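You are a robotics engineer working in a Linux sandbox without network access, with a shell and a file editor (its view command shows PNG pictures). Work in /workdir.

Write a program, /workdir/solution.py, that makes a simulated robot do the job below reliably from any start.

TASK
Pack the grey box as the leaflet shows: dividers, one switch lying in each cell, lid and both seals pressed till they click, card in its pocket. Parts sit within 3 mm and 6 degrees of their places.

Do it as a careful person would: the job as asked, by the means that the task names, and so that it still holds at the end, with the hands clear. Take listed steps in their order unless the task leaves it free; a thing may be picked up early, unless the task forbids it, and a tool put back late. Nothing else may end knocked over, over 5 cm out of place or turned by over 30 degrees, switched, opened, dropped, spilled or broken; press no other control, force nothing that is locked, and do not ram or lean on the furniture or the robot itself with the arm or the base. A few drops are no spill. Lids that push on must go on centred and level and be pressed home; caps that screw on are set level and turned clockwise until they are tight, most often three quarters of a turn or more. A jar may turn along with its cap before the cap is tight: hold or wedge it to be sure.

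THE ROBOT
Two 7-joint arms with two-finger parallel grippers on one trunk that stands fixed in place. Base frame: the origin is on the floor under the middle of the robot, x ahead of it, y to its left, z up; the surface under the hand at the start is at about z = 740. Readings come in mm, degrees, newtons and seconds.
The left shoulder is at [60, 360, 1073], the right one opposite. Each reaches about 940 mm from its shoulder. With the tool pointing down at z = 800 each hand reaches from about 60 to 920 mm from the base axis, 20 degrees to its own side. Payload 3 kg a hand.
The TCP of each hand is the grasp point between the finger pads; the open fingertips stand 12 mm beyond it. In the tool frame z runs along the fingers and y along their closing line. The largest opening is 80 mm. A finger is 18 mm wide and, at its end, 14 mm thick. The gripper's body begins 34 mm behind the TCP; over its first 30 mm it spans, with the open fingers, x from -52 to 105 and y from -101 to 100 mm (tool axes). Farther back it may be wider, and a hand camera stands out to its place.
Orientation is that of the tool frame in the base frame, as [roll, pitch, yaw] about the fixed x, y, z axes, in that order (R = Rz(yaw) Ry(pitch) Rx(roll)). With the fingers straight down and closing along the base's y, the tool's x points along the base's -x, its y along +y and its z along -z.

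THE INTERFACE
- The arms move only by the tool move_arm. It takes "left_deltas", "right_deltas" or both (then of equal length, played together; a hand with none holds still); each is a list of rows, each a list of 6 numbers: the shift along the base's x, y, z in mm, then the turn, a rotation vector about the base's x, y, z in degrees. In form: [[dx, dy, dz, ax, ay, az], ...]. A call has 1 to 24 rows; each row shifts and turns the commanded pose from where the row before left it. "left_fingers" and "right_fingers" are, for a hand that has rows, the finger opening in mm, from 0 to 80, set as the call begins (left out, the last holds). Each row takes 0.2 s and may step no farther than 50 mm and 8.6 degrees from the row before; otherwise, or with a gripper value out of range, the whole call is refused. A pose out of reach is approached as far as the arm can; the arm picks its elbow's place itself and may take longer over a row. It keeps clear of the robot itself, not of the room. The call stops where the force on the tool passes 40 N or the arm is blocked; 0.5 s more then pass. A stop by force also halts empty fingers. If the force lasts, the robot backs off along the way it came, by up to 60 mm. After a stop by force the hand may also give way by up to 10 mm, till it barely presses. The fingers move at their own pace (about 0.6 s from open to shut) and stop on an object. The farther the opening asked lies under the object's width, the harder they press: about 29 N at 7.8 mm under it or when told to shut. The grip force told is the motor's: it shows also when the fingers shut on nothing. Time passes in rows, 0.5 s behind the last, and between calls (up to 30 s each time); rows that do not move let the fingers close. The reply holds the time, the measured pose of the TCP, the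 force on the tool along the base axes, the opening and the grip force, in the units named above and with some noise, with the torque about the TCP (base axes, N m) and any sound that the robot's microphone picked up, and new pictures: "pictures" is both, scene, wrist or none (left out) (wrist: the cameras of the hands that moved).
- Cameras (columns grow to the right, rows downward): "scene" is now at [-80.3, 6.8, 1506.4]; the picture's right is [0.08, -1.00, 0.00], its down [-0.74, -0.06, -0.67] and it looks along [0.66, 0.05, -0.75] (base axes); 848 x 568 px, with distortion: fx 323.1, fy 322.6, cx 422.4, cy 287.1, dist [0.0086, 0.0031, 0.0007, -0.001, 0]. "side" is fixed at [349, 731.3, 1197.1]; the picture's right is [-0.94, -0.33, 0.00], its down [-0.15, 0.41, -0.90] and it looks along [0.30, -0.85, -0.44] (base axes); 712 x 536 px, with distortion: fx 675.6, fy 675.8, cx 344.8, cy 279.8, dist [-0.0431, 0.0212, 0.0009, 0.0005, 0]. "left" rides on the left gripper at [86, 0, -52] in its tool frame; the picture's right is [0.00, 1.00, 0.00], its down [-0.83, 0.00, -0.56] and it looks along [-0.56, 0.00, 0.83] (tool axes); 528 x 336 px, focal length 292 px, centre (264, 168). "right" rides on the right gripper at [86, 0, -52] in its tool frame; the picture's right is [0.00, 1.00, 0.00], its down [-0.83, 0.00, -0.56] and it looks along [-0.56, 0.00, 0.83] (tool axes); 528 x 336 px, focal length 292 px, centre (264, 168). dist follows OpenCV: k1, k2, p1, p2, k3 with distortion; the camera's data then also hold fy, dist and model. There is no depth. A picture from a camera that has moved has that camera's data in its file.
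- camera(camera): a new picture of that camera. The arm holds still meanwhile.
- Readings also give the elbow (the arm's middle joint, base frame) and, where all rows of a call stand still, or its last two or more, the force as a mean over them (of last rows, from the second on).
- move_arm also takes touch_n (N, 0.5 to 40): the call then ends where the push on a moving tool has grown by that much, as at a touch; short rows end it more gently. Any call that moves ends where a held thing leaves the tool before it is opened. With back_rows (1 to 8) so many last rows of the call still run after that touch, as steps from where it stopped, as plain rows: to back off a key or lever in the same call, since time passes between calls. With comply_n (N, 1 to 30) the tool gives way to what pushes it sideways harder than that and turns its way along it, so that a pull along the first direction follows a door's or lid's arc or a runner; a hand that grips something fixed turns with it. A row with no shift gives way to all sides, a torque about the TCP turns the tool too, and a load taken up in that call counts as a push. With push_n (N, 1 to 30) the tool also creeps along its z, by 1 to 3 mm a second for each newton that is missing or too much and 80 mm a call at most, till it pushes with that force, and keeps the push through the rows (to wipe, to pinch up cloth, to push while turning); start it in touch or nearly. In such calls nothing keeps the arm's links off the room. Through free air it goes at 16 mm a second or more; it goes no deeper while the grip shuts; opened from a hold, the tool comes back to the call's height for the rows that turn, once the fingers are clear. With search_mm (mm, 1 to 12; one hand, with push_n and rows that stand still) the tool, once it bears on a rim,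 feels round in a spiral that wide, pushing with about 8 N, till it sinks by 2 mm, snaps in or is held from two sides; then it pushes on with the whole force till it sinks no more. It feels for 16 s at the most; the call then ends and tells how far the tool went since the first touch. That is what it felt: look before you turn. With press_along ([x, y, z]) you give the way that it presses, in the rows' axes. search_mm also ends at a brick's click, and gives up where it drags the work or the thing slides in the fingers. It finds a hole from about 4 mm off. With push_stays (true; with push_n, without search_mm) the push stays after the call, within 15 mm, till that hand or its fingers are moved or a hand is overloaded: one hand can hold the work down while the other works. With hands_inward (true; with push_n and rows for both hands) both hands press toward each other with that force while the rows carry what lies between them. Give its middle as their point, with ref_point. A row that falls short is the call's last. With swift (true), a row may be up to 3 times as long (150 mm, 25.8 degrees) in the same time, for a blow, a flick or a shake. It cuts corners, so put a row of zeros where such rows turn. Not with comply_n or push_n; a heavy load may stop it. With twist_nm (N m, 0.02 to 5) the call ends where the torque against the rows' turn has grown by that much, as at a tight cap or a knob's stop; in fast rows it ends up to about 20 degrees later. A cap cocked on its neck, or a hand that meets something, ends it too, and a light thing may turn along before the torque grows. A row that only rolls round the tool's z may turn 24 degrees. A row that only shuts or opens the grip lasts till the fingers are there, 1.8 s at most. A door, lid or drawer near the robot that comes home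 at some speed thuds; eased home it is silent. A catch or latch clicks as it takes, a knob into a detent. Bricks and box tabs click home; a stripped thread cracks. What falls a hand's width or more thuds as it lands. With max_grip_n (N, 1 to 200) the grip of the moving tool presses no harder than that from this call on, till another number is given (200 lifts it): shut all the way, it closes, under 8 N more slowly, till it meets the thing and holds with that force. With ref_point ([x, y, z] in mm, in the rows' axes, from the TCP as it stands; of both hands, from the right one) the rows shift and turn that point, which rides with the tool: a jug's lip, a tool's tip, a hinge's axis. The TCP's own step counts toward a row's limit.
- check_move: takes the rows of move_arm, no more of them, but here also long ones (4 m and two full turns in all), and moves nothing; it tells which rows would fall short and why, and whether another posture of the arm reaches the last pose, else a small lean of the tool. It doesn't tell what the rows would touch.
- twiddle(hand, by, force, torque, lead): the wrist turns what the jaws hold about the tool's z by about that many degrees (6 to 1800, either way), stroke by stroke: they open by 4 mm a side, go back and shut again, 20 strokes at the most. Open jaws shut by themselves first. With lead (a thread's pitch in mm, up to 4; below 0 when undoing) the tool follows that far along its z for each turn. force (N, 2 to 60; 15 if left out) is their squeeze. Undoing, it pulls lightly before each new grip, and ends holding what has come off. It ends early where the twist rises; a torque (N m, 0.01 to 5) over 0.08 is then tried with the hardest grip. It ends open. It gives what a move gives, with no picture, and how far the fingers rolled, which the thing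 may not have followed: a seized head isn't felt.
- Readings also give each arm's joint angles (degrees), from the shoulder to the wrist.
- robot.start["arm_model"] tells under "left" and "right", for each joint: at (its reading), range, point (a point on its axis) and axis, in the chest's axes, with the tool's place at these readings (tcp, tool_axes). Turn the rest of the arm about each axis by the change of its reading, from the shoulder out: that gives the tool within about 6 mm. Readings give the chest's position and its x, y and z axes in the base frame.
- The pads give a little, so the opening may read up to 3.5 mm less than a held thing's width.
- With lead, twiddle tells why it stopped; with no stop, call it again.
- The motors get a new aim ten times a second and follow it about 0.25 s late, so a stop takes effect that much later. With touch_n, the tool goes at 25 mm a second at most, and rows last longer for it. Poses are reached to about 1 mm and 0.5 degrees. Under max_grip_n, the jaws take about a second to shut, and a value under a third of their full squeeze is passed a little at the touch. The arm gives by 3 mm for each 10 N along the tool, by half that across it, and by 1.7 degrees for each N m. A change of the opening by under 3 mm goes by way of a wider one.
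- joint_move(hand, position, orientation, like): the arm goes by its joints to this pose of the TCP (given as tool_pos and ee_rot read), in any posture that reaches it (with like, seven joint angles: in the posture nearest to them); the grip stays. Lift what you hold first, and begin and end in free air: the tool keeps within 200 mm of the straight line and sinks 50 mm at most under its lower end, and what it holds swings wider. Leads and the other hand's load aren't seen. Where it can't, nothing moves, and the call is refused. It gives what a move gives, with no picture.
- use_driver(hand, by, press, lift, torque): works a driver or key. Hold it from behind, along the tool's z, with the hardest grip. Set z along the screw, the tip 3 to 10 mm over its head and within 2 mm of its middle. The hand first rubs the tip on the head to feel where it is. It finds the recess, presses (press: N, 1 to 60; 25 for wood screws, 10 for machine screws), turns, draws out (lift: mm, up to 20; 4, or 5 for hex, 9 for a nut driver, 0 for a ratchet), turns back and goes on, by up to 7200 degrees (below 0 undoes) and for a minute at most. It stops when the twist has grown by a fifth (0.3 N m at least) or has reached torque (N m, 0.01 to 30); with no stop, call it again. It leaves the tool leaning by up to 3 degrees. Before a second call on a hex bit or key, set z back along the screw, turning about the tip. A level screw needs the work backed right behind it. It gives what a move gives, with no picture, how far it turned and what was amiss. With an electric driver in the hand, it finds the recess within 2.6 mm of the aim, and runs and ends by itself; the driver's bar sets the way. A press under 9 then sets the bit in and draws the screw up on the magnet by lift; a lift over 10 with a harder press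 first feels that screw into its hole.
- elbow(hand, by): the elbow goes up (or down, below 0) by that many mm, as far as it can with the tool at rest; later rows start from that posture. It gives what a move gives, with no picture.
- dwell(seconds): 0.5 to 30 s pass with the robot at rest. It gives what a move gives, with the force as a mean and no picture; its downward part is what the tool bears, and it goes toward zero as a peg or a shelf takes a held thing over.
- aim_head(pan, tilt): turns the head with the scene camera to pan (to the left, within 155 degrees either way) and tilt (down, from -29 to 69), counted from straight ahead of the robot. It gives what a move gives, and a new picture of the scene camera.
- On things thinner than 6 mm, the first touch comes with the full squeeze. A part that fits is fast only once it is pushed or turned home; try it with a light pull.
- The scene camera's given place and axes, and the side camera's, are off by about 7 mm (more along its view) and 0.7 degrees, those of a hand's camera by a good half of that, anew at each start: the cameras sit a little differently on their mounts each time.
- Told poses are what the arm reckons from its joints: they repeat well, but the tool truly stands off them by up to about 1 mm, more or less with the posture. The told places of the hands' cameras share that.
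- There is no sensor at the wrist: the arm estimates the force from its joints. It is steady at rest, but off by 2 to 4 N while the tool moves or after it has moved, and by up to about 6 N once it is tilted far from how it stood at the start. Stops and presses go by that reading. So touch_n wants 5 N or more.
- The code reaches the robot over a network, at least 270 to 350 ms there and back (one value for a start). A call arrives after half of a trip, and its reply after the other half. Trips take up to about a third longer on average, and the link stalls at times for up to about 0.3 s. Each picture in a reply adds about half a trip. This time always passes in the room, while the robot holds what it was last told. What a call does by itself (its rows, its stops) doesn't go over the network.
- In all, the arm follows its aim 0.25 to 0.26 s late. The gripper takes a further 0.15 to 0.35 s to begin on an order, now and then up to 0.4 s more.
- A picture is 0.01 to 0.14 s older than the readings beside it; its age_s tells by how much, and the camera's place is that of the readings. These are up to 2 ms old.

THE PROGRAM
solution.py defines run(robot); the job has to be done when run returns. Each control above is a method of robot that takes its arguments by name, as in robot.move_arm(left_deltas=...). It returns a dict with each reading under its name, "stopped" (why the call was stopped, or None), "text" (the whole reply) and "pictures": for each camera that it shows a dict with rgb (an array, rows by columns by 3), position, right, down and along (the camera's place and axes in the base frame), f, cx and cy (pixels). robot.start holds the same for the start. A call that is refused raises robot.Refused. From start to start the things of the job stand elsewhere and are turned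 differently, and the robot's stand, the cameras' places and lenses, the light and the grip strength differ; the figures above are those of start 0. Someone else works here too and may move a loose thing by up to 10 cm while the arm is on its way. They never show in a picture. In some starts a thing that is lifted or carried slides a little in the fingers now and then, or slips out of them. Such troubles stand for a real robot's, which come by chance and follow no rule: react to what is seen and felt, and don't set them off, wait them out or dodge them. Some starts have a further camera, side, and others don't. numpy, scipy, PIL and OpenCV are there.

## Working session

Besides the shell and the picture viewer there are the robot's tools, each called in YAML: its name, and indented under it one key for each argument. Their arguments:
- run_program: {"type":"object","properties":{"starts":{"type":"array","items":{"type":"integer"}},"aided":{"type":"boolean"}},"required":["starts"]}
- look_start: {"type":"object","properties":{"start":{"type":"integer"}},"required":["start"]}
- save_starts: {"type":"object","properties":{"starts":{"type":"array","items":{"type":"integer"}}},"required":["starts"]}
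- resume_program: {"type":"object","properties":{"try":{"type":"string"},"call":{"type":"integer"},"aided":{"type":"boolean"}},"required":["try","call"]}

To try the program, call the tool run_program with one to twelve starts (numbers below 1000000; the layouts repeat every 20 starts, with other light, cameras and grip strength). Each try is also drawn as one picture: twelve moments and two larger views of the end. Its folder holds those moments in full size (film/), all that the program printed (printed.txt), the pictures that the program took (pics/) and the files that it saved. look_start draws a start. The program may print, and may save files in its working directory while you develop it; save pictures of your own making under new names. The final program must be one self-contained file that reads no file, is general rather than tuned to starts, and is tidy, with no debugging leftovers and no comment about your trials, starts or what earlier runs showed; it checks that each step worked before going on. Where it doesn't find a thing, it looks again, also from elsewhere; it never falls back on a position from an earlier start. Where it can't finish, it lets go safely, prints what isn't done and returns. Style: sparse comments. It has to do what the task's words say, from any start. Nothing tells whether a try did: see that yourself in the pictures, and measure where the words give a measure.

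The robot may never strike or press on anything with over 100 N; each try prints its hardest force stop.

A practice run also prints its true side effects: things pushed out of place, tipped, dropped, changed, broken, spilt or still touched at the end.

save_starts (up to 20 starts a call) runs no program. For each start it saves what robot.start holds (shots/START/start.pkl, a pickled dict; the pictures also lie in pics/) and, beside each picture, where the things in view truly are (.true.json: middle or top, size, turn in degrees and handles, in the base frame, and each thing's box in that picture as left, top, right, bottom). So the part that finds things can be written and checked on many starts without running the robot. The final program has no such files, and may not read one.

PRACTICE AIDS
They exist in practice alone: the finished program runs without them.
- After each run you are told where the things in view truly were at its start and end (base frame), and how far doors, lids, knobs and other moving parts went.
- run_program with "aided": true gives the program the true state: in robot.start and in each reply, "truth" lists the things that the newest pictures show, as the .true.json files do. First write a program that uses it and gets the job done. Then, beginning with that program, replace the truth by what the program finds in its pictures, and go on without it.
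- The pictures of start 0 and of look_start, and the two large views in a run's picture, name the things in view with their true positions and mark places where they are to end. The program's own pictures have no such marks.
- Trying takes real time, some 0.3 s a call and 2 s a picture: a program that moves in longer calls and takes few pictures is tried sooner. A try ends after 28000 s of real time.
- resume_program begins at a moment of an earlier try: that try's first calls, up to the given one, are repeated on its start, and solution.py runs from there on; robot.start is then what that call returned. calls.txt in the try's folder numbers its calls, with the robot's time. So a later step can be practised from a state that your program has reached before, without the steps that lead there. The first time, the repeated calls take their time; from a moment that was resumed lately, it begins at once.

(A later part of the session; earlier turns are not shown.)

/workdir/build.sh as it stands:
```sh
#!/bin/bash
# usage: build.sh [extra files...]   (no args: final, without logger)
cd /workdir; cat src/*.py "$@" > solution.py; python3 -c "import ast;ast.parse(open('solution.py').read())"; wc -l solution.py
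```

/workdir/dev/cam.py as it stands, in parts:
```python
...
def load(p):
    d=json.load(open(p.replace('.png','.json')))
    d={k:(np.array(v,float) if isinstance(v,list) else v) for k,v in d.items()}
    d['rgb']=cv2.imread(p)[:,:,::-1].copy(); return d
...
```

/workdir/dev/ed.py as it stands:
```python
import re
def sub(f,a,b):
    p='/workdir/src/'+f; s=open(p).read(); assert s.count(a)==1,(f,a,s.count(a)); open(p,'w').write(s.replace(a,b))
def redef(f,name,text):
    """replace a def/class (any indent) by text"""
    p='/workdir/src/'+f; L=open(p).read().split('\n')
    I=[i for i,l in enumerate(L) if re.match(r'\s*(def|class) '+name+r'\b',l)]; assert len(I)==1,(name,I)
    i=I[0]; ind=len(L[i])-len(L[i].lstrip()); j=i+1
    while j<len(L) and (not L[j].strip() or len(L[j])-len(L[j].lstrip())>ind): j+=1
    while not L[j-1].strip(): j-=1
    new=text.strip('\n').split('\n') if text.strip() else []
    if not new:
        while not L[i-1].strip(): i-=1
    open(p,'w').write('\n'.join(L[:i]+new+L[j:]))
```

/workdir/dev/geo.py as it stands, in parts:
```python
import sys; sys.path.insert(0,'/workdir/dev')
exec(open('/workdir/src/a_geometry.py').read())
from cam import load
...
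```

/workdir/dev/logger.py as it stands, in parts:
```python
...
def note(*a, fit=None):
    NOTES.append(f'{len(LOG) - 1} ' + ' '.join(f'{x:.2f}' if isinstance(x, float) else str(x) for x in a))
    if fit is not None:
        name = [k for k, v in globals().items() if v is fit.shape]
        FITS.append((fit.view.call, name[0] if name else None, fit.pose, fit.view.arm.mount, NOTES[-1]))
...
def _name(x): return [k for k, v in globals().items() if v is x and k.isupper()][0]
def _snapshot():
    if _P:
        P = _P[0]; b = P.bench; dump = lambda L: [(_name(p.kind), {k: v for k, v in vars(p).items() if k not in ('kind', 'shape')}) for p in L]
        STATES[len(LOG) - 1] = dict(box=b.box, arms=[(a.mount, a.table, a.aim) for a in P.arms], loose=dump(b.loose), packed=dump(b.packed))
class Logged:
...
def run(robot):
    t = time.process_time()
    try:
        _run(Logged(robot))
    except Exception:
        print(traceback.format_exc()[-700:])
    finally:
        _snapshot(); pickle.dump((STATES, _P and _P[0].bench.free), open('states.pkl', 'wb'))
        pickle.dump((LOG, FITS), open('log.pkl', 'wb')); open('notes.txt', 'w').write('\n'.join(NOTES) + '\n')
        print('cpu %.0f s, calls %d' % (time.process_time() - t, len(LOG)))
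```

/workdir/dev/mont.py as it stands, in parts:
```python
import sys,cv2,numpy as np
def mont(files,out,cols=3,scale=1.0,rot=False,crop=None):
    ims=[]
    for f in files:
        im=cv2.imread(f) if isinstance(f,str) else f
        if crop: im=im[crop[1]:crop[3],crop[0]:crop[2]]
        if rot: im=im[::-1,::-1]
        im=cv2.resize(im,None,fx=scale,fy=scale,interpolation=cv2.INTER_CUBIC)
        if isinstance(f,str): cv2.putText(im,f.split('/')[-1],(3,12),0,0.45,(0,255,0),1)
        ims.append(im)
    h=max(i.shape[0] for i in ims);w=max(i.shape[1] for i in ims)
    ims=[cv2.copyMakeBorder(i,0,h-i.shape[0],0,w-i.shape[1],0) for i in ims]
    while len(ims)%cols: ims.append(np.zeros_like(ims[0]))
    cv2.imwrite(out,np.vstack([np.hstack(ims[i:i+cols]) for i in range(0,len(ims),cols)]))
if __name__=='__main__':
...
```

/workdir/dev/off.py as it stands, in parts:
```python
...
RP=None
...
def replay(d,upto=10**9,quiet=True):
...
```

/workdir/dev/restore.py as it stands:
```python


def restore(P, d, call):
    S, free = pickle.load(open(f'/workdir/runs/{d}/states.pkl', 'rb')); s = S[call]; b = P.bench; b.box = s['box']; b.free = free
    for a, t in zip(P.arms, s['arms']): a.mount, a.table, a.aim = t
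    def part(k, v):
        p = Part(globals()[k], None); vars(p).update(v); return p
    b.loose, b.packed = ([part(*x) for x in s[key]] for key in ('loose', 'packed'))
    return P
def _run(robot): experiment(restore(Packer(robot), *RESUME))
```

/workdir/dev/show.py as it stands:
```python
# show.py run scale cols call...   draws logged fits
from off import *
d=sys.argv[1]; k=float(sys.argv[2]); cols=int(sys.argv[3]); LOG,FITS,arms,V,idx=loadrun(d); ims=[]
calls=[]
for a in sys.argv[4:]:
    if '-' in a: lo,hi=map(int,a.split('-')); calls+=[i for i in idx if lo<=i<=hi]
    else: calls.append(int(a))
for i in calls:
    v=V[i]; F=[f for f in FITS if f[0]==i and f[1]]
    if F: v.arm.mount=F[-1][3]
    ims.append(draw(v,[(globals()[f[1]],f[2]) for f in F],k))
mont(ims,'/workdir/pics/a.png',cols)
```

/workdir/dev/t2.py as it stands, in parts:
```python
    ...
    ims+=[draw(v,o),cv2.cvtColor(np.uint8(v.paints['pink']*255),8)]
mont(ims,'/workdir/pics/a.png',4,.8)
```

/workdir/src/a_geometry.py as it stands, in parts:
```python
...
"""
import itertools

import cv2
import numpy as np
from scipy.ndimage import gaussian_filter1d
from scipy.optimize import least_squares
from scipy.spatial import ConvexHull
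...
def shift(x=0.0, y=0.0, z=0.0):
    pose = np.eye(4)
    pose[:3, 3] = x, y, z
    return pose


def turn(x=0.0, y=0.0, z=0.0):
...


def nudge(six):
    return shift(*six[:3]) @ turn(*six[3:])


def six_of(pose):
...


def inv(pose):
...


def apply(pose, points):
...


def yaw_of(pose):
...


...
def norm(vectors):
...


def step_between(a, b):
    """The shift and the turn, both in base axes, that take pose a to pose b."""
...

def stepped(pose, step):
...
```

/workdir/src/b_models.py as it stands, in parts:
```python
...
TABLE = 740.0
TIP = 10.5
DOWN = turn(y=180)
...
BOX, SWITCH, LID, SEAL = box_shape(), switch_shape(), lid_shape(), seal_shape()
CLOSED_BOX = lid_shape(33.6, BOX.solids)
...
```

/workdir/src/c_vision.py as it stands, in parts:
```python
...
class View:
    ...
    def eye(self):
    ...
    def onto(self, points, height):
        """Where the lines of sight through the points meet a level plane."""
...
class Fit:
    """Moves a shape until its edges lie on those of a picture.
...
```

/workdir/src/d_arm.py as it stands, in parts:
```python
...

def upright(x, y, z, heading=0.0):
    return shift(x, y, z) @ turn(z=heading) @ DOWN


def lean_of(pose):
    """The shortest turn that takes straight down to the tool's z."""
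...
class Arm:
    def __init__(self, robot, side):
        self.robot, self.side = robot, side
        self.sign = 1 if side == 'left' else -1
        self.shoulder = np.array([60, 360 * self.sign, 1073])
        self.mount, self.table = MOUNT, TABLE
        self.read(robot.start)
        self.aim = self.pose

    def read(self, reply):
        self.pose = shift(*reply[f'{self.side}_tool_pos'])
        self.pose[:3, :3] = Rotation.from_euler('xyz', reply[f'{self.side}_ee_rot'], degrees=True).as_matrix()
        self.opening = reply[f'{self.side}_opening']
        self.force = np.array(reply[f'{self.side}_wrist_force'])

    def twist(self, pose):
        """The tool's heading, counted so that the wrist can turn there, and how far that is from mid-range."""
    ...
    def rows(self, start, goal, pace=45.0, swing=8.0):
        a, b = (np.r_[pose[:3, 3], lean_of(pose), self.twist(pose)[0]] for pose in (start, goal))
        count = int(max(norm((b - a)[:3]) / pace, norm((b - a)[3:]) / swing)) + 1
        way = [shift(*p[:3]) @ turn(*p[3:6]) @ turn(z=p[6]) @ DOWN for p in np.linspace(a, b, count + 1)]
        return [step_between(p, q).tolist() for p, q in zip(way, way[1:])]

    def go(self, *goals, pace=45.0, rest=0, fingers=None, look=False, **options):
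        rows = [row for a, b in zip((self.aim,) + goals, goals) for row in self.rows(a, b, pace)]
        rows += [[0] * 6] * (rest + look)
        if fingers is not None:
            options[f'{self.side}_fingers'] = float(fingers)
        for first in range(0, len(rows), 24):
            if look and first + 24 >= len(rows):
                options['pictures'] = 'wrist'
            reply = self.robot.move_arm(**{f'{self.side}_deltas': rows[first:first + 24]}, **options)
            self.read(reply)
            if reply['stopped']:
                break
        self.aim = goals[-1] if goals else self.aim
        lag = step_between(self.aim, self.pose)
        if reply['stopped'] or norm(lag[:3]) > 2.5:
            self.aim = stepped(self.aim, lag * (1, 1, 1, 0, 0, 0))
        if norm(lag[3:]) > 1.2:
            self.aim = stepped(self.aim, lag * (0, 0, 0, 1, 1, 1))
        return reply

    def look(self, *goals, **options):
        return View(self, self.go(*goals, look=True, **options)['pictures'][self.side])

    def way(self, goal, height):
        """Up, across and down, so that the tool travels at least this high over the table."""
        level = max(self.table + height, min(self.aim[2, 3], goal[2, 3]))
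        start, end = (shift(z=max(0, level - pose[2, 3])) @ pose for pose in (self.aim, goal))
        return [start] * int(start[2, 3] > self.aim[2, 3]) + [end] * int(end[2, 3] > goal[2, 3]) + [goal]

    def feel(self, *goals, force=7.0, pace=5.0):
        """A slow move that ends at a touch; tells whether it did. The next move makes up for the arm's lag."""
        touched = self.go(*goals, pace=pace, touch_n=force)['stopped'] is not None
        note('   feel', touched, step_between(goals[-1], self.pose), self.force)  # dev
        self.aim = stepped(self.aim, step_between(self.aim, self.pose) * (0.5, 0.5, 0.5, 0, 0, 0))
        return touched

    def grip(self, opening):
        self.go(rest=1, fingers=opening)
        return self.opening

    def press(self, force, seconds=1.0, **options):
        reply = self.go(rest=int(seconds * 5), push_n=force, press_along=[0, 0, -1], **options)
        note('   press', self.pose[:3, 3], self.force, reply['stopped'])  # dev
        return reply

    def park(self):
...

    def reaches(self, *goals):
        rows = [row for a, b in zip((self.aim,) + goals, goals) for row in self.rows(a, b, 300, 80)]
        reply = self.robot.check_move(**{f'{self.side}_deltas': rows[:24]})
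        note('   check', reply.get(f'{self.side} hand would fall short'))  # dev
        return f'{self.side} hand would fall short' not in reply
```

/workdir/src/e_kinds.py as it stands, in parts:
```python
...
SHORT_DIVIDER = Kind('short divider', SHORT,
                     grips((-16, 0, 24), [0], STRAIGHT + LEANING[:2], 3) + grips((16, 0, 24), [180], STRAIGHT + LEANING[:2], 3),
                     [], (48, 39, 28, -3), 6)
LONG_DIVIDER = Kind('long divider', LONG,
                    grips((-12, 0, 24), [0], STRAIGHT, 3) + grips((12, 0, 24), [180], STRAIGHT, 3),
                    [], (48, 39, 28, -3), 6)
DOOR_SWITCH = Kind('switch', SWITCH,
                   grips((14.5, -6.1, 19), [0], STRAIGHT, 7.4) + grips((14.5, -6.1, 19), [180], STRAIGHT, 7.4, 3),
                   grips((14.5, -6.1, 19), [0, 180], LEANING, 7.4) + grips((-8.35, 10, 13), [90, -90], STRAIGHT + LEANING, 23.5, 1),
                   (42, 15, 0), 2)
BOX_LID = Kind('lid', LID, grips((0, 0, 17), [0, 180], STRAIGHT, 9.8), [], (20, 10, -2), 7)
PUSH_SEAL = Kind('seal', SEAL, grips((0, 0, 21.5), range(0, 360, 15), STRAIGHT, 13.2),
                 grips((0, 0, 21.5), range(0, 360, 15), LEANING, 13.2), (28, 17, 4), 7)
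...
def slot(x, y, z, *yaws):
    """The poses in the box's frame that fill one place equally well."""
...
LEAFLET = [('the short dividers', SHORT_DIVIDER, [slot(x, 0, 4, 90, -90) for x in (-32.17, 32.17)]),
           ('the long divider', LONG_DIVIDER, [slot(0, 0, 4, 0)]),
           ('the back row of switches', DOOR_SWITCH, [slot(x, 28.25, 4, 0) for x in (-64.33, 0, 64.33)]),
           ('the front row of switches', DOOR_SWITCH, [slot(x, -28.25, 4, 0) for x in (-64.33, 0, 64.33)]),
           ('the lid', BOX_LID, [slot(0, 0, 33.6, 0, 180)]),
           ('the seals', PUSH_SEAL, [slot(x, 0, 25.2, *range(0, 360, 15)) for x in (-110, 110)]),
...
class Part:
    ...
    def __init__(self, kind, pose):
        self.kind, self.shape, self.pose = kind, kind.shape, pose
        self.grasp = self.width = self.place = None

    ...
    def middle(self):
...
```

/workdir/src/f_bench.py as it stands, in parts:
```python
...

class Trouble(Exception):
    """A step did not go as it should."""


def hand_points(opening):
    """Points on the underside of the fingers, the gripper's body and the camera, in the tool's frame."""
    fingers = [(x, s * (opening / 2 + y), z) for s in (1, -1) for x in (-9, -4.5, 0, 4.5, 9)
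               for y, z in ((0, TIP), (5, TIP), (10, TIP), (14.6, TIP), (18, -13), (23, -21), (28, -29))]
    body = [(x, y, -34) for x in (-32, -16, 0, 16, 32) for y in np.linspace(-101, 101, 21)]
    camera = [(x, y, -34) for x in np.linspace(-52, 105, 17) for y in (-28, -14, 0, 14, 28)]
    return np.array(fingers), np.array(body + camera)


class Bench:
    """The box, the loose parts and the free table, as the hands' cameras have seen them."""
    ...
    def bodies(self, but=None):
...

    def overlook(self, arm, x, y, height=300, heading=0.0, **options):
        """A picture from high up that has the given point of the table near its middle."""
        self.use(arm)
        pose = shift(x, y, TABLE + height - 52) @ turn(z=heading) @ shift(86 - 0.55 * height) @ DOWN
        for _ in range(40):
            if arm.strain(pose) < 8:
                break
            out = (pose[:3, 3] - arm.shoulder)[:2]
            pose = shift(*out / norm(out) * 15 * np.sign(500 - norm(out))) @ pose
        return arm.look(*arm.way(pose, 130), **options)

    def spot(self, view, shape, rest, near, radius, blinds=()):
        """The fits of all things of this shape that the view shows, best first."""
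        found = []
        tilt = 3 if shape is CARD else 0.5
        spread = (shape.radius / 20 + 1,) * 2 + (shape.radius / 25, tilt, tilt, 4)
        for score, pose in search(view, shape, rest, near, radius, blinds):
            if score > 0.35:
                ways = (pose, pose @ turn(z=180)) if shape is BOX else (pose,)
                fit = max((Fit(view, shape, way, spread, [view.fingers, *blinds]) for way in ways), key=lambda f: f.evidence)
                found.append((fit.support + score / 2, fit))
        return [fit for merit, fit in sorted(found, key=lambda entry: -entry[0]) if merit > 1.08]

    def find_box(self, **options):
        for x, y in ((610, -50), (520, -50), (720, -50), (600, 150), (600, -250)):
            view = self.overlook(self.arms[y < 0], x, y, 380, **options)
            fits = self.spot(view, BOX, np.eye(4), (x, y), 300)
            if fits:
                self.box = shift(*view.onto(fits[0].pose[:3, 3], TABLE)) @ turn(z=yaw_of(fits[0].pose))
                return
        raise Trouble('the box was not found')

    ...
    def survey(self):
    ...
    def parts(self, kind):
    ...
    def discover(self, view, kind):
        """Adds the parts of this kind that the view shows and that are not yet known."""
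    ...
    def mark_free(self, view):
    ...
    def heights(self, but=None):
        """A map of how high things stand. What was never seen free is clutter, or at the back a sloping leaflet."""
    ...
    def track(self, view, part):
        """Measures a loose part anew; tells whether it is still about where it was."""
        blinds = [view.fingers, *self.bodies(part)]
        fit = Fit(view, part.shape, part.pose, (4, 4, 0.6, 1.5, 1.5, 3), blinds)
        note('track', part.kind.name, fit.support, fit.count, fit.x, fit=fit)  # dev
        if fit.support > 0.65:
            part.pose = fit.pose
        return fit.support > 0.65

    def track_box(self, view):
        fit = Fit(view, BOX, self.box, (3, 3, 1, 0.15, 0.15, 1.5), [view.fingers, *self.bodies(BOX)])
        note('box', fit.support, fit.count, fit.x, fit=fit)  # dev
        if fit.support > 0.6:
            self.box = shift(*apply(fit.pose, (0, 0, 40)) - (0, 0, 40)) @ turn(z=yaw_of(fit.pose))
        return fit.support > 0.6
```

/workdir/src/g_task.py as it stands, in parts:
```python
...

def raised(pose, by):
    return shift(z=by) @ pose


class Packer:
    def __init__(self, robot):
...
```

```bash
cd /workdir/dev && python3 - <<'EOF'
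from ed import *
sub('a_geometry.py',"import itertools\n","import itertools\nfrom collections import namedtuple\n")
sub('a_geometry.py',"import least_squares","import least_squares, linear_sum_assignment")
sub('a_geometry.py',"def nudge(six):","def raised(pose, by):\n    return shift(z=by) @ pose\n\n\ndef nudge(six):")
sub('f_bench.py','''class Trouble(Exception):
    """A step did not go as it should."""


''','')
sub('d_arm.py',"def upright(",'''class Trouble(Exception):
    """A step did not go as it should."""


def upright(''')
sub('d_arm.py',"        self.read(robot.start)\n","        self.load, self.clicked = None, False\n        self.read(robot.start)\n")
sub('d_arm.py',"wrist_force'])\n","wrist_force'])\n        self.clicked |= any(sound in str(reply.get('heard')) for sound in ('snap', 'click'))\n")
redef('d_arm.py','rows','''
    def path(self, start, goal, pace=45.0, swing=8.0):
        a, b = (np.r_[pose[:3, 3], lean_of(pose), self.twist(pose)[0]] for pose in (start, goal))
        count = int(max(norm((b - a)[:3]) / pace, norm((b - a)[3:]) / swing)) + 1
        return [shift(*p[:3]) @ turn(*p[3:6]) @ turn(z=p[6]) @ DOWN for p in np.linspace(a, b, count + 1)]

    def rows(self, goals, *speeds):
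        paths = [self.path(a, b, *speeds) for a, b in zip((self.aim,) + goals, goals)]
        return [step_between(a, b).tolist() for path in paths for a, b in zip(path, path[1:])]
''')
sub('d_arm.py',"""        rows = [row for a, b in zip((self.aim,) + goals, goals) for row in self.rows(a, b, pace)]
        rows += [[0] * 6] * (rest + look)
""","        rows = self.rows(goals, pace) + [[0] * 6] * (rest + look)\n")
sub('d_arm.py',"""            self.aim = stepped(self.aim, lag * (0, 0, 0, 1, 1, 1))
""","""            self.aim = stepped(self.aim, lag * (0, 0, 0, 1, 1, 1))
        if self.load:
            self.load.pose = self.pose @ inv(self.load.grasp)
            if self.opening < self.load.width / 4:
                self.load = None
                raise Trouble('a part slipped out of the fingers')
        if reply['stopped'] and not {'touch_n', 'push_n'} & set(options):
            raise Trouble(reply['stopped'])
""")
redef('d_arm.py','way','''
    def way(self, goal, height):
        """Up, across and down, so that the tool travels at least this high over the table."""
        level = max(self.table + height, min(self.aim[2, 3], goal[2, 3]))
        return [raised(pose, max(0, level - pose[2, 3])) for pose in (self.aim, goal)] + [goal]
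''')
sub('d_arm.py',"""        count = int(max(norm((b - a)[:3]) / pace, norm((b - a)[3:]) / swing)) + 1
""","""        count = int(max(norm((b - a)[:3]) / pace, norm((b - a)[3:]) / swing) + 0.999999)
""")
sub('d_arm.py',"rows = self.rows(goals, pace) + [[0] * 6] * (rest + look)\n","rows = self.rows(goals, pace) + [[0] * 6] * (rest + look) or [[0] * 6]\n")
redef('d_arm.py','grip','''
    def grip(self, opening):
        self.go(fingers=opening)
        return self.opening

    def release(self, room=10.0):
        opening, self.load = self.load.width + room, None
        self.grip(opening)
''')
redef('d_arm.py','park','')
redef('d_arm.py','reaches','''
    def reaches(self, *goals):
        reply = self.robot.check_move(**{f'{self.side}_deltas': self.rows(goals, 300, 80)[:24]})
        if f'{self.side} hand would fall short' in reply: note('   check', reply.get(f'{self.side} hand would fall short'))  # dev
        return f'{self.side} hand would fall short' not in reply
''')
sub('d_arm.py',"        note('   feel', touched,","        if touched: note('   feel', touched,")

redef('f_bench.py','hand_points','''
def hand_points(opening=None):
    """Points on the underside of the gripper's body, the camera and, given their opening, the fingers."""
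    if opening is None:
        return PALM
    return np.vstack([PALM, FINGER + (0, opening / 2, 0), (FINGER + (0, opening / 2, 0)) * (1, -1, 1)])
''')
sub('f_bench.py',"def hand_points",'''PALM = np.array([(x, y, -34) for x in (-32, -16, 0, 16, 32) for y in np.linspace(-101, 101, 21)]
                + [(x, y, -34) for x in np.linspace(-52, 105, 17) for y in (-28, -14, 0, 14, 28)])
FINGER = np.array([(x, y, z) for x in (-9, -4.5, 0, 4.5, 9)
                   for y, z in ((0, TIP), (5, TIP), (10, TIP), (14.6, TIP), (18, -13), (23, -21), (28, -29))])


def hand_points''')
redef('f_bench.py','use','''
    def route(self, arm, goal, height=90):
        """The lowest way to the goal on which the hand keeps well above everything."""
        crowding, points = self.crowding(arm.load), hand_points(40 if arm.load else 80)
        for level in np.arange(height, 320, 25):
            way = arm.way(goal, level)
            if crowding(np.vstack([apply(raised(pose, -15), points) for pose in arm.path(*way[:2], 20)])) < 1:
                break
        return way

    def park(self, arm):
        place = upright(360, 480 * arm.sign, TABLE + 270)
        if norm(step_between(arm.aim, place)) > 5:
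            arm.go(*self.route(arm, place, 160))

    def use(self, arm):
        self.park(self.arms[arm is self.arms[0]])
''')
sub('f_bench.py',"        return arm.look(*arm.way(pose, 130), **options)","        return arm.look(*arm.way(pose, height - 52), fingers=None if arm.load else 80)")
sub('f_bench.py',"height=300, heading=0.0, **options):","height=300, heading=0.0):")
redef('f_bench.py','find_box','''
    def find_box(self):
        for x, y in ((610, -50), (520, -50), (720, -50), (600, 150), (600, -250)):
            view = self.overlook(self.arms[y < 0], x, y, 380)
            fits = self.spot(view, self.shell, np.eye(4), (x, y), 300)
            if fits:
                self.box = shift(*view.onto(fits[0].pose[:3, 3], TABLE)) @ turn(z=yaw_of(fits[0].pose))
                return
        raise Trouble('the box was not found')
''')
sub('f_bench.py',"if shape is BOX else","if shape is self.shell else")
sub('f_bench.py',"Fit(view, BOX, self.box, (3, 3, 1, 0.15, 0.15, 1.5), [view.fingers, *self.bodies(BOX)])","Fit(view, self.shell, self.box, (3, 3, 1, 0.15, 0.15, 1.5), [view.fingers, *self.bodies(self.shell)])")
sub('f_bench.py',"shift(*apply(fit.pose, (0, 0, 40)) - (0, 0, 40)) @","shift(*apply(fit.pose, (0, 0, 40)) - (0, 0, 40)) @")
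sub('f_bench.py',"(4, 4, 0.6, 1.5, 1.5, 3)","(4, 4, 0.6, 0.3, 0.3, 3)")
open('/workdir/src/g_task.py','w').write('''

# ---------------------------------------------------------------- choosing a hand and a grasp

Plan = namedtuple('Plan', 'cost arm grasp width goal')
AWKWARD = 12


class Planner:
    """Weighs the ways to bring a part to one of the given places in the box."""

    def __init__(self, bench, part, places):
        self.bench, self.part, self.crowding = bench, part, bench.crowding(part)
        self.endings = [min((Plan(cost + self.effort(arm, bench.box @ place @ grasp), arm, grasp, width, place)
                             for place in places), key=lambda plan: plan.cost)
                        for grasp, width, cost in part.kind.grasps for arm in bench.arms]

    def effort(self, arm, tool, opening=None):
        strain = arm.strain(tool)
        return strain if strain == np.inf else strain + self.crowding(apply(tool, hand_points(opening)))

    def at(self, pose, plans):
        """The plans, cheapest first, with the cost of taking or leaving the part at this pose added."""
        plans = [p._replace(cost=p.cost + self.effort(p.arm, pose @ p.grasp, p.width + 10)) for p in plans]
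        return sorted((p for p in plans if p.cost < np.inf), key=lambda plan: plan.cost)

    def direct(self):
        return self.at(self.part.pose, self.endings)

    def detours(self):
        """Plans that set the part down on the table where it is easier to take."""
        holds = [Plan(cost, arm, grasp, width, None) for grasp, width, cost in self.part.kind.holds for arm in self.bench.arms]
        firsts = self.at(self.part.pose, holds)[:5]
        lasts = sorted(self.endings, key=lambda plan: plan.cost)[:2]
        best = {}
        for (x, y), yaw in itertools.product(self.bench.clearings(self.part), range(0, 360, 30)):
            pose = shift(x, y, TABLE) @ turn(z=yaw)
            for last in self.at(pose, lasts)[:1]:
                for first in self.at(pose, firsts):
                    plan = first._replace(cost=first.cost + last.cost + norm((x, y) - self.part.middle[:2]) / 300, goal=pose)
                    key = plan.arm, plan.grasp.tobytes()
                    best[key] = min(best.get(key, plan), plan, key=lambda p: p.cost)
        return sorted(best.values(), key=lambda plan: plan.cost)


# ---------------------------------------------------------------- the job

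CARRY = 62


class Packer:
    def __init__(self, robot):
        self.arms = [Arm(robot, 'left'), Arm(robot, 'right')]
        self.bench = Bench(self.arms)
        self.todo = [(name, kind, places) for name, kind, slots in LEAFLET for places in slots]

    def work(self):
        if self.bench.box is None:  # dev
            self.bench.survey()
        failures = 0
        while self.todo:
            try:
                self.advance()
            except Trouble as trouble:
                note('TROUBLE', trouble)  # dev
                failures += 1
                if failures > 6:
                    raise
                self.recover()

    def advance(self):
        """Packs one part of the leaflet's present step, or brings it into a better place."""
        bench = self.bench
        name, kind, _ = self.todo[0]
        wanted = [entry for entry in self.todo if entry[1] is kind]
        if not bench.parts(kind):
            raise Trouble(f'no {kind.name} was found')
        planners = [[Planner(bench, part, places) for part in bench.parts(kind)] for _, _, places in wanted[:len(bench.parts(kind))]]
        costs = np.array([[min([plan.cost for plan in planner.direct()] + [AWKWARD + 5]) for planner in row] for row in planners])
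        _, index, which = min((costs[i, j], i, j) for i, j in zip(*linear_sum_assignment(costs)) if wanted[i][0] == name)
        planner = planners[index][which]
        part = self.part = planner.part
        plans = [(plan, True) for plan in planner.direct()[:4]]
        if costs[index, which] > AWKWARD and len(kind.holds) > len(kind.grasps):
            plans += [(plan, False) for plan in planner.detours()]
        for plan, direct in sorted(plans, key=lambda entry: entry[0].cost):
            note('PLAN', kind.name, direct, plan.cost, plan.arm.side, six_of(part.pose)[[0, 1, 5]], six_of(plan.goal)[[0, 1, 5]], 'hold', plan.width, yaw_of(plan.grasp @ DOWN).round(), norm(lean_of(plan.grasp)).round())  # dev
            bench.use(plan.arm)
            start, end = part.pose @ plan.grasp, (bench.box if direct else np.eye(4)) @ plan.goal @ plan.grasp
            if plan.arm.reaches(start @ shift(z=-70), start, raised(start, CARRY), raised(end, CARRY), end):
                break
        else:
            raise Trouble(f'a {kind.name} is out of reach')
        self.pick(plan, part)
        if direct:
            self.pack(plan.arm, part, plan.goal)
            del self.todo[index]
        else:
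            self.set_down(plan.arm, part, plan.goal)

    def recover(self):
        bench, part = self.bench, self.part
        arm = min(self.arms, key=lambda a: norm(a.pose[:3, 3] - part.middle))
        if arm.load:
            self.set_down(arm, part, part.origin)
        if part in bench.loose:
            bench.loose.remove(part)
        view = bench.overlook(arm, *part.middle[:2])
        if not bench.track_box(view):
            bench.find_box()
        bench.discover(view, part.kind)

    def pick(self, plan, part):
        bench, arm, grasp = self.bench, plan.arm, plan.grasp
        view = arm.look(*bench.route(arm, part.pose @ grasp @ shift(z=-70)), fingers=80)
        if not bench.track(view, part):
            raise Trouble(f'a {part.kind.name} is not where it was')
        bench.mark_free(view)
        tool = part.pose @ grasp
        arm.go(tool @ shift(z=-50), fingers=plan.width + 10, rest=2)
        if arm.feel(tool @ shift(z=-15)) or arm.feel(tool):
            raise Trouble(f'the hand met something beside a {part.kind.name}')
        opening = arm.grip(0)
        note('   grip', opening, arm.force)  # dev
        if not max(plan.width - 2, plan.width / 4) < opening < plan.width + 1.5:
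            arm.grip(opening + 10)
            raise Trouble(f'the fingers missed a {part.kind.name}')
        part.origin, part.grasp, part.width, arm.load = part.pose, inv(part.pose) @ arm.pose, plan.width, part
        arm.go(raised(arm.aim, 20), pace=7)

    def measure(self, view, part):
        fit = Fit(view, part.shape, view.tool @ inv(part.grasp), (1, 0.5, 0.3, 0.3, 1, 0.3), [view.fingers], view.tool @ shift(z=6))
        note('held', part.kind.name, fit.support, fit.count, fit.x, view.opening, fit=fit)  # dev
        wide = Fit(view, part.shape, view.tool @ inv(part.grasp), (4, 0.5, 4, 0.3, 10, 0.3), [view.fingers], view.tool @ shift(z=6))
        note('  wide', wide.support, wide.count, wide.x)  # dev
        if wide.support > fit.support + 0.15:
            fit = wide
        part.pose, part.grasp = fit.pose, inv(fit.pose) @ view.tool

    def carry(self, arm, part, goal):
        hover = raised(goal, arm.table + CARRY - goal[2, 3]) @ part.grasp
        view = arm.look(*self.bench.route(arm, hover, hover[2, 3] - arm.table), pace=30)
        self.measure(view, part)
        return view

    def lower(self, arm, part, goal, stages):
        """Gives how far above the goal the part came to a stop."""
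        for height in stages:
            if arm.feel(raised(goal @ part.grasp, height)):
                break
        return (arm.pose - goal @ part.grasp)[2, 3]

    def set_down(self, arm, part, goal):
        self.carry(arm, part, goal)
        self.lower(arm, part, goal, (25, 12, -0.3))
        arm.release()
        arm.go(arm.aim @ shift(z=-40), pace=15)

    def pack(self, arm, part, place):
        bench, kind = self.bench, part.kind
        seat = place @ shift(y=-1.7) @ turn(x=-6) @ shift(y=2.4) if kind is DOOR_SWITCH else place
        arm.clicked = False
        for offset in (0, 0, 0.9, -0.9):
            view = self.carry(arm, part, shift(x=-110 * (kind is BOX_LID)) @ bench.box @ seat)
            if not bench.track_box(view):
                raise Trouble('the box is not where it was')
            goal = bench.box @ seat @ shift(x=offset)
            if kind is BOX_LID:
                arm.go(raised(goal @ part.grasp, 28))
            gap = self.lower(arm, part, goal, kind.stages)
            note('   gap', gap)  # dev
            if gap < kind.slack:
                break
            arm.go(raised(arm.aim, 45 - gap), pace=8)
        else:
            raise Trouble(f'a {kind.name} does not go in')
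        if kind in (SHORT_DIVIDER, LONG_DIVIDER):
            arm.press(12)
        if kind is BOX_LID:
            arm.press(25)
        view = arm.look()
        self.measure(view, part)
        bench.track_box(view)
        note('   in', six_of(inv(bench.box @ seat) @ part.pose))  # dev
        arm.release(2.8 if kind is DOOR_SWITCH else 8)
        arm.go(arm.aim @ shift(z=-14), pace=7)
        if kind is PUSH_SEAL:
            arm.grip(0)
            arm.feel(raised(arm.aim, -13), force=6)
            if not arm.clicked:
                arm.press(14)
        arm.go(raised(arm.aim, 30), pace=15)
        view = arm.look(raised(bench.box @ place @ part.grasp, 90), fingers=80, rest=3)
        part.pose = bench.box @ place
        bench.loose.remove(part)
        if kind is BOX_LID:
            bench.shell, bench.packed = CLOSED_BOX, []
            bench.track_box(view)
            note('DONE', kind.name, arm.clicked)  # dev
            return
        part.place = place
        bench.packed.append(part)
        bench.track_box(view)
        bench.track(view, part)
        note('DONE', kind.name, arm.clicked, six_of(inv(bench.box @ place) @ part.pose))  # dev


def run(robot):
    Packer(robot).work()
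''')
sub('e_kinds.py',"self.grasp = self.width = self.place = None","self.grasp = self.width = self.origin = self.place = None")
s=open('logger.py').read()
s=s.replace("arms=[(a.mount, a.table, a.aim) for a in P.arms],","arms=[(a.mount, a.table, a.aim) for a in P.arms], loads=[b.loose.index(a.load) if a.load in b.loose else None for a in P.arms], shell=_name(b.shell), todo=[(n, _name(k), p) for n, k, p in P.todo],")
s=s.replace("        print('cpu","        print('; '.join(n[:60] for n in NOTES if 'TROUBLE' in n).replace('TROUBLE ', '')[:600])\n        print('cpu")
open('logger.py','w').write(s)
s=open('restore.py').read()
s=s.replace("    return P\n","    b.shell = globals()[s['shell']]; P.todo = [(n, globals()[k], p) for n, k, p in s['todo']]\n    for a, i in zip(P.arms, s['loads']): a.load = None if i is None else b.loose[i]\n    return P\n")
open('restore.py','w').write(s)
EOF
python3 - <<'EOF'
from off import *
P,V=replay('012_start8',24,quiet=True)
b=P.bench; print(len(b.loose))
import time
for kind,places in ((DOOR_SWITCH,slot(64.33,28.25,4,0)),(PUSH_SEAL,slot(110,0,25,*range(0,360,15)))):
  for p in b.parts(kind):
    t=time.time(); pl=Planner(b,p,places); d=pl.direct(); t1=time.time()
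    print(six_of(p.pose)[[0,1,5]],[(round(x.cost,1),x.arm.side) for x in d[:3]],round(t1-t,2))
h=b.heights(); cv2.imwrite('/workdir/pics/a.png',cv2.applyColorMap(np.uint8(np.clip(h.T[::-1,::-1]*3,0,255)),cv2.COLORMAP_JET))
EOF
```

```text
replay ended TypeError("'NoneType' object is not subscriptable")
0
numpy/_core/fromnumeric.py:3860: RuntimeWarning: Mean of empty slice.
  return _methods._mean(a, axis=axis, dtype=dtype,
numpy/_core/_methods.py:144: RuntimeWarning: invalid value encountered in scalar divide
  ret = ret.dtype.type(ret / rcount)
Traceback (most recent call last):
  File "<stdin>", line 9, in <module>
  File "/workdir/src/f_bench.py", line 161, in heights
    solids = [apply(pose, solid.corners) for shape, pose in self.bodies(but) for solid in shape.solids]
              ~~~~~^^^^^^^^^^^^^^^^^^^^^
  File "/workdir/src/a_geometry.py", line 47, in apply
    return np.asarray(points, float) @ pose[:3, :3].T + pose[:3, 3]
                                       ~~~~^^^^^^^^
TypeError: 'NoneType' object is not subscriptable
```

View /workdir/pics/a.png

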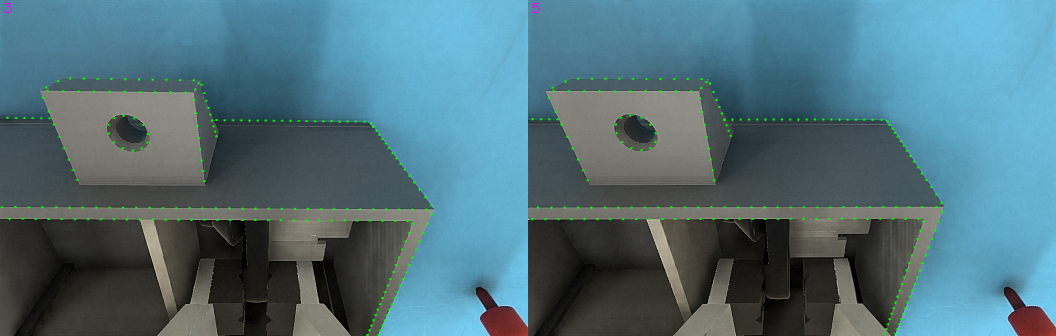

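```bash
cd /workdir/dev && python3 - <<'EOF'
from ed import *
sub('f_bench.py',"arm.go(*self.route(arm, place, 160))","arm.go(*arm.way(place, 260))")
EOF
python3 - <<'EOF'
from off import *
P,V=replay('012_start8',24,quiet=True)
b=P.bench; print(len(b.loose), RP.i)
import time
for kind,places in ((DOOR_SWITCH,slot(64.33,28.25,4,0)),(PUSH_SEAL,slot(110,0,25,*range(0,360,15)))):
  for p in b.parts(kind):
    t=time.time(); pl=Planner(b,p,places); d=pl.direct(); t1=time.time()
    print(six_of(p.pose)[[0,1,5]],[(round(x.cost,1),x.arm.side) for x in d[:3]],round(t1-t,2))
h=b.heights(); cv2.imwrite('/workdir/pics/a.png',cv2.applyColorMap(np.uint8(np.clip(h.T[::-1,::-1]*3,0,255)),cv2.COLORMAP_JET))
EOF
```

```text
Traceback (most recent call last):
  File "<stdin>", line 3, in <module>
AttributeError: 'NoneType' object has no attribute 'i'
```

```bash
cd /workdir && ./build.sh dev/logger.py
```

```text
1113 solution.py
```

run_program:
  starts: [8,0,4]
  aided: true

```text
start 8: the program ran to its end; ended at 190 s after 77 calls; force stops 0; side effects: none; picture: runs/022_start8/film.png
truly, at the start (base frame, mm): grey returnable box middle [546.0, -53.0, 760.0], turned -90.0 degrees; short divider middle [419.0, -148.0, 759.0], turned -90.0 degrees; short divider middle [385.0, -148.0, 759.0], turned -90.0 degrees; long divider middle [453.0, -148.0, 759.0], turned -90.0 degrees; finished switch middle [514.0, 227.0, 751.0], turned -24.0 degrees; finished switch middle [618.0, 204.0, 751.0], turned 29.0 degrees; finished switch middle [762.0, 220.0, 751.0], turned 160.0 degrees; finished switch middle [593.0, 131.0, 751.0], turned 1.0 degrees; finished switch middle [510.0, 137.0, 751.0], turned 71.0 degrees; finished switch middle [673.0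, 96.0, 751.0], turned 134.0 degrees; pink kanban card middle [350.0, -148.0, 768.0], turned -90.0 degrees; yellow box lid middle [391.0, 91.0, 753.0], turned -84.0 degrees; red push seal middle [680.0, -38.0, 752.0], turned -139.0 degrees; red push seal middle [653.0, -254.0, 752.0], turned 122.0 degrees; white glide track middle [588.0, 323.0, 759.0], turned -90.0 degrees; second cover tip middle [590.0, -464.0, 758.0], slid to 0.0 (shut 0.0, open 4.0)
truly, at the end (base frame, mm): grey returnable box middle [547.0, -53.0, 760.0], turned -90.0 degrees; short divider middle [419.0, -155.0, 759.0], turned -90.0 degrees; short divider middle [554.0, -21.0, 760.0], turned 180.0 degrees; long divider middle [453.0, -148.0, 759.0], turned -90.0 degrees; finished switch middle [514.0, 227.0, 751.0], turned -24.0 degrees; finished switch middle [618.0, 204.0, 751.0], turned 29.0 degrees; finished switch middle [762.0, 220.0, 751.0], turned 160.0 degrees; finished switch middle [593.0, 131.0, 751.0], turned 1.0 degrees; finished switch middle [510.0, 137.0, 751.0], turned 71.0 degrees; finished switch middle [673.0, 96.0, 751.0], turned 134.0 degrees; pink kanban card middle [350.0, -148.0, 768.0], turned -90.0 degrees; yellow box lid middle [391.0, 91.0, 753.0], turned -84.0 degrees; red push seal middle [680.0, -38.0, 752.0], turned -139.0 degrees; red push seal middle [653.0, -254.0, 752.0], turned 122.0 degrees; long cream post middle [432.0, 410.0, 787.0], turned -90.0 degrees; short blue post middle [432.0, 472.0, 775.0], turned -90.0 degrees
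truly, parts that move: second cover tip slides from 0 (shut) to 4 (open) mm: 0 at the start, 0 to 0 on the way, 0 at the end
Traceback (most recent call last):
  File "solution.py", line 1106, in run
    _run(Logged(robot))
    ~~~~^^^^^^^^^^^^^^^
  File "solution.py", line 1062, in run
    Packer(robot).work()
    ~~~~~~~~~~~~~~~~~~^^
  File "solution.py", line 916, in work
    self.advance()
    ~~~~~~~~~~~~^^
  File "solution.py", line 930, in advance
    raise Trouble(f'no {kind.name} was found')
<run_path>.Trouble: no short divider was found

47 a short divider does not go in; 72 no short divider was found; 73 no short divider was found; 74 no short divider was found; 75 no short divider was found; 76 no short divider was found; 77 no short divider was found
cpu 30 s, calls 78

start 0: the program ran to its end; ended at 504 s after 244 calls; force stops 0; side effects: none; picture: runs/022_start0/film.png
truly, at the start (base frame, mm): grey returnable box middle [678.0, -49.0, 760.0], turned -82.0 degrees; short divider middle [519.0, -148.0, 759.0], turned -90.0 degrees; short divider middle [485.0, -148.0, 759.0], turned -90.0 degrees; long divider middle [553.0, -148.0, 759.0], turned -90.0 degrees; finished switch middle [596.0, 233.0, 751.0], turned 8.0 degrees; finished switch middle [613.0, 116.0, 751.0], turned -4.0 degrees; finished switch middle [688.0, 195.0, 751.0], turned 8.0 degrees; finished switch middle [763.0, 133.0, 751.0], turned -108.0 degrees; finished switch middle [775.0, 236.0, 751.0], turned -161.0 degrees; finished switch middle [690.0, 257.0, 751.0], turned 89.0 degrees; pink kanban card middle [450.0, -148.0, 768.0], turned -90.0 degrees; yellow box lid middle [490.0, 132.0, 753.0], turned -90.0 degrees; red push seal middle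 [521.0, -42.0, 752.0], turned -18.0 degrees; red push seal middle [762.0, -198.0, 752.0], turned 172.0 degrees; second cover tip middle [690.0, -464.0, 758.0], slid to 0.0 (shut 0.0, open 4.0); small yellow bin middle [538.0, 328.0, 761.0], turned 3.0 degrees
truly, at the end (base frame, mm): grey returnable box middle [679.0, -48.0, 760.0], turned -82.0 degrees; short divider middle [689.0, -79.0, 760.0], turned -172.0 degrees; short divider middle [680.0, -15.0, 760.0], turned -172.0 degrees; long divider middle [684.0, -47.0, 760.0], turned -82.0 degrees; finished switch middle [666.0, -115.0, 755.0], turned -81.0 degrees; finished switch middle [722.0, -106.0, 755.0], turned -81.0 degrees; finished switch middle [713.0, -43.0, 755.0], turned -82.0 degrees; finished switch middle [705.0, 20.0, 755.0], turned -82.0 degrees; finished switch middle [657.0, -52.0, 755.0], turned -82.0 degrees; finished switch middle [647.0, 12.0, 755.0], turned -82.0 degrees; pink kanban card middle [620.0, -57.0, 769.0], turned -82.0 degrees; yellow box lid middle [684.0, -47.0, 786.0], turned -82.0 degrees; red push seal middle [669.0, 62.0, 778.0], turned -101.0 degrees; red push seal middle [700.0, -156.0, 778.0], turned 149.0 degrees; black pipe saddle middle [460.0, 398.0, 762.0], turned -79.0 degrees; long cream post middle [532.0, 410.0, 787.0], turned -90.0 degrees
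truly, parts that move: second cover tip slides from 0 (shut) to 4 (open) mm: 0 at the start, 0 to 0 on the way, 0 at the end

cpu 29 s, calls 245

start 4: the program ran to its end; ended at 52 s after 15 calls; force stops 0; side effects: none; picture: runs/022_start4/film.png
truly, at the start (base frame, mm): grey returnable box middle [509.0, -107.0, 760.0], turned -89.0 degrees; short divider middle [369.0, -198.0, 759.0], turned -90.0 degrees; short divider middle [335.0, -198.0, 759.0], turned -90.0 degrees; long divider middle [403.0, -198.0, 759.0], turned -90.0 degrees; finished switch middle [645.0, 93.0, 751.0], turned -169.0 degrees; finished switch middle [488.0, 83.0, 751.0], turned -22.0 degrees; finished switch middle [529.0, 173.0, 751.0], turned 87.0 degrees; finished switch middle [572.0, 74.0, 751.0], turned 3.0 degrees; finished switch middle [720.0, 196.0, 751.0], turned 83.0 degrees; finished switch middle [645.0, -47.0, 751.0], turned 105.0 degrees; pink kanban card middle [300.0, -198.0, 768.0], turned -90.0 degrees; yellow box lid middle [341.0, 54.0, 753.0], turned -90.0 degrees; red push seal middle [400.0, -327.0, 752.0], turned 22.0 degrees; red push seal middle [525.0, -339.0, 752.0], turned 35.0 degrees; second cover tip middle [540.0, -514.0, 758.0], slid to 0.0 (shut 0.0, open 4.0); fourth cover tip middle [620.0, -514.0, 758.0], slid to 0.0 (shut 0.0, open 4.0)
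truly, at the end (base frame, mm): grey returnable box middle [509.0, -107.0, 760.0], turned -89.0 degrees; short divider middle [369.0, -198.0, 759.0], turned -90.0 degrees; short divider middle [335.0, -198.0, 759.0], turned -90.0 degrees; long divider middle [403.0, -198.0, 759.0], turned -90.0 degrees; finished switch middle [645.0, 93.0, 751.0], turned -169.0 degrees; finished switch middle [488.0, 83.0, 751.0], turned -22.0 degrees; finished switch middle [529.0, 173.0, 751.0], turned 87.0 degrees; finished switch middle [572.0, 74.0, 751.0], turned 3.0 degrees; finished switch middle [720.0, 196.0, 751.0], turned 83.0 degrees; finished switch middle [645.0, -47.0, 751.0], turned 105.0 degrees; pink kanban card middle [300.0, -198.0, 768.0], turned -90.0 degrees; yellow box lid middle [341.0, 54.0, 753.0], turned -90.0 degrees; red push seal middle [400.0, -327.0, 752.0], turned 22.0 degrees; red push seal middle [525.0, -339.0, 752.0], turned 35.0 degrees; steel pipe clip middle [310.0, 278.0, 753.0], turned -97.0 degrees; second cover tip middle [540.0, -514.0, 758.0], slid to 0.0 (shut 0.0, open 4.0)
truly, parts that move: second cover tip slides from 0 (shut) to 4 (open) mm: 0 at the start, 0 to 0 on the way, 0 at the end; fourth cover tip slides from 0 (shut) to 4 (open) mm: 0 at the start, 0 to 0 on the way, 0 at the end
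e()
    ~~~~~~~~~~~~^^
  File "solution.py", line 930, in advance
    raise Trouble(f'no {kind.name} was found')
<run_path>.Trouble: no short divider was found

During handling of the above exception, another exception occurred:

Traceback (most recent call last):
  File "solution.py", line 1106, in run
    _run(Logged(robot))
    ~~~~^^^^^^^^^^^^^^^
  File "solution.py", line 1062, in run
    Packer(robot).work()
    ~~~~~~~~~~~~~~~~~~^^
  File "solution.py", line 922, in work
    self.recover()
    ~~~~~~~~~~~~^^
  File "solution.py", line 955, in recover
    bench, part = self.bench, self.part
                              ^^^^^^^^^
AttributeError: 'Packer' object has no attribute 'part'

15 no short divider was found
cpu 22 s, calls 16
```

```bash
cd /workdir; ls runs/022_start0 runs/022_start0/film | tr '\n' ' '; ls runs/022_start0/pics | tail -4; sed -n '/PLAN/,$p' runs/022_start8/notes.txt | cut -c1-150 | grep -v '!!' | head -48; grep -v 'found s' runs/022_start4/notes.txt | cut -c1-150
```

```text
runs/022_start0: calls.txt film film.png log.pkl notes.txt pics printed.txt solution.py states.pkl  runs/022_start0/film: 00_0s.png 01_28s.png 02_72s.png 03_95s.png 04_122s.png 05_154s.png 06_185s.png 07_231s.png 08_289s.png 09_360s.png 10_422s.png 11_504s.png 280_right.json
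280_right.png
284_right.json
284_right.png
15 PLAN short divider True 1.68 right [ 417.98 -148.03  -90.08] [-32.17   0.   -90.  ] hold 3 180.00 0.00
18 track short divider 0.89 307 [ 0.63 -3.35  0.08  0.    0.08  0.08]
22    grip 2.30 [ 1.9 -2.1  0.7]
24 held short divider 0.83 80 [-0.58  0.08 -0.1   0.01  0.38  0.09] 2.30
24   wide 0.94 80 [-2.02  0.09 -4.13  0.02 -2.87  0.07]
24 box 0.91 644 [-0.42 -0.27  0.03 -0.03  0.    0.  ]
28    feel True [ 0.25  0.5  12.39 -0.07 -0.6  -0.14] [-1.1 -1.8  4. ]
28    gap 9.39
30 held short divider 0.60 80 [-0.53 -0.04  0.05  0.03 -0.32 -0.06] 2.50
30   wide 0.65 76 [-4.89 -0.05 -0.82 -0.05 -8.84  0.02]
30 box 0.90 650 [ 0.68  0.23  0.24  0.01 -0.01  0.04]
34    feel True [-0.11  0.14 12.09 -0.1  -0.62 -0.21] [ 2.5 -1.6  2.3]
34    gap 9.09
36 held short divider 0.60 80 [-0.53  0.01  0.04  0.02 -0.22  0.  ] 2.50
36   wide 0.67 74 [-5.49 -0.01 -1.67  0.03 -8.12  0.07]
36 box 0.90 645 [ 0.15  0.24 -0.34 -0.01  0.   -0.03]
40    feel True [ 0.32  0.29 11.99 -0.12 -0.34  0.32] [ 2.6 -2.6  1.4]
40    gap 8.99
42 held short divider 0.65 78 [-0.72 -0.01  0.04 -0.02 -0.24  0.03] 2.50
42   wide 0.74 74 [ -4.69   0.01  -1.67  -0.17 -10.69   0.06]
42 box 0.90 650 [ 0.02  0.13  0.09 -0.01 -0.01  0.01]
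46    feel True [ 0.3   0.05 12.36  0.1  -0.58  0.18] [-0.8 -0.9  1.1]
46    gap 9.36
47 TROUBLE a short divider does not go in
48 held short divider 0.89 78 [-0.32  0.05  0.02 -0.3  -0.28  0.04] 2.50
48   wide 0.90 82 [  1.52   0.04  -0.52  -0.43 -12.17   0.08]
51    feel True [-0.16  0.3   9.45  0.28 -0.05  0.2 ] [1.6 1.7 0.4]
54 box 0.89 774 [-0.14 -0.03 -0.05 -0.01 -0.04 -0.15]
54 PLAN short divider True 3.56 right [ 384.9  -148.22  -89.96] [-32.17   0.   -90.  ] hold 3 180.00 0.00
56 track short divider 0.98 200 [-0.25  0.24  0.28  0.01  0.   -0.09]
60    grip 2.30 [ 3.7 -0.4  1. ]
62 held short divider 0.89 84 [ 0.32  0.05 -0.07  0.16  0.24 -0.1 ] 2.30
62   wide 0.95 82 [-0.57  0.06 -1.26  0.16  4.02 -0.13]
62 box 0.90 642 [ 0.3  -0.21  0.27 -0.01 -0.02  0.15]
66    feel True [ 0.53  0.09  3.09  0.15 -0.1   0.18] [ 1.2 -0.3  0.6]
66    gap 0.09
67    press [537.9 -20.7 774. ] [-2.1 -2.6 12.1] None
68 held short divider 0.43 82 [-0.08  0.11 -0.08  0.01  0.31 -0.02] 2.30
68   wide 0.49 80 [-2.57  0.09 -3.6   0.   -3.02 -0.  ]
68 box 0.77 361 [ 0.72  0.49  0.11 -0.02 -0.02 -0.2 ]
68    in [ 0.08 -0.18 -0.1  -0.04 -0.21  0.33]
72 box 0.93 827 [-0.17 -0.14 -0.21 -0.01  0.01  0.  ]
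72 track short divider 1.00 153 [-0.3  -0.14  0.16  0.    0.01  0.32]
72 DONE short divider False [ 0.13  0.    0.37 -0.   -0.01  0.32]
72 TROUBLE no short divider was found
73 box 0.91 813 [-0.18  0.19 -0.23  0.   -0.02  0.01]
73 TROUBLE no short divider was found
74 box 0.92 813 [-0.06 -0.06 -0.09  0.   -0.02  0.01]
3 calib 0.88 [ 508.5  -103.72  742.73    0.22   -0.34  -88.83]
4 calib 0.88 [ 510.3  -111.05  742.24    0.55   -0.62  -88.99]
5 calib 0.93 [ 518.64 -112.82  742.88   -0.1     0.14  -88.86]
5 marks [(0.83, array([ 0.  , -0.1 ,  0.29])), (0.84, array([0.11, 0.08, 0.42])), (0.81, array([0.1 , 0.17, 0.05]))]
5 mount [-3.25  4.99  5.49  0.32 -0.02  0.11] [ 514.79 -106.93  740.51    0.      0.    -88.97]
10 calib 0.88 [ 513.86 -106.95  740.33   -0.34   -0.1   -88.55]
11 calib 0.74 [ 516.77 -109.9   736.86   -0.34    0.01  -88.81]
12 calib 0.87 [ 516.04 -107.4   740.35    0.25    0.11  -88.59]
12 marks [(0.81, array([ 0.3 , -0.33,  4.29])), (0.81, array([-0.26, -0.5 ,  4.48])), (0.83, array([-0.36,  0.1 ,  4.6 ]))]
12 mount [-0.38  0.19 -0.03 -0.28 -0.14  0.56] [ 514.85 -107.5   740.81    0.      0.    -89.1 ]
15 found lid 0.96 [340.6   53.96 739.63   0.16   0.03  90.5 ]
15 TROUBLE no short divider was found
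```

```bash
cd /workdir/dev && python3 show.py 022_start8 1.2 2 18 24 30 54 && cp ../pics/a.png ../pics/b.png && python3 show.py 022_start4 1 3 3 4 7 8 10 11
```

```text
(no output)
```

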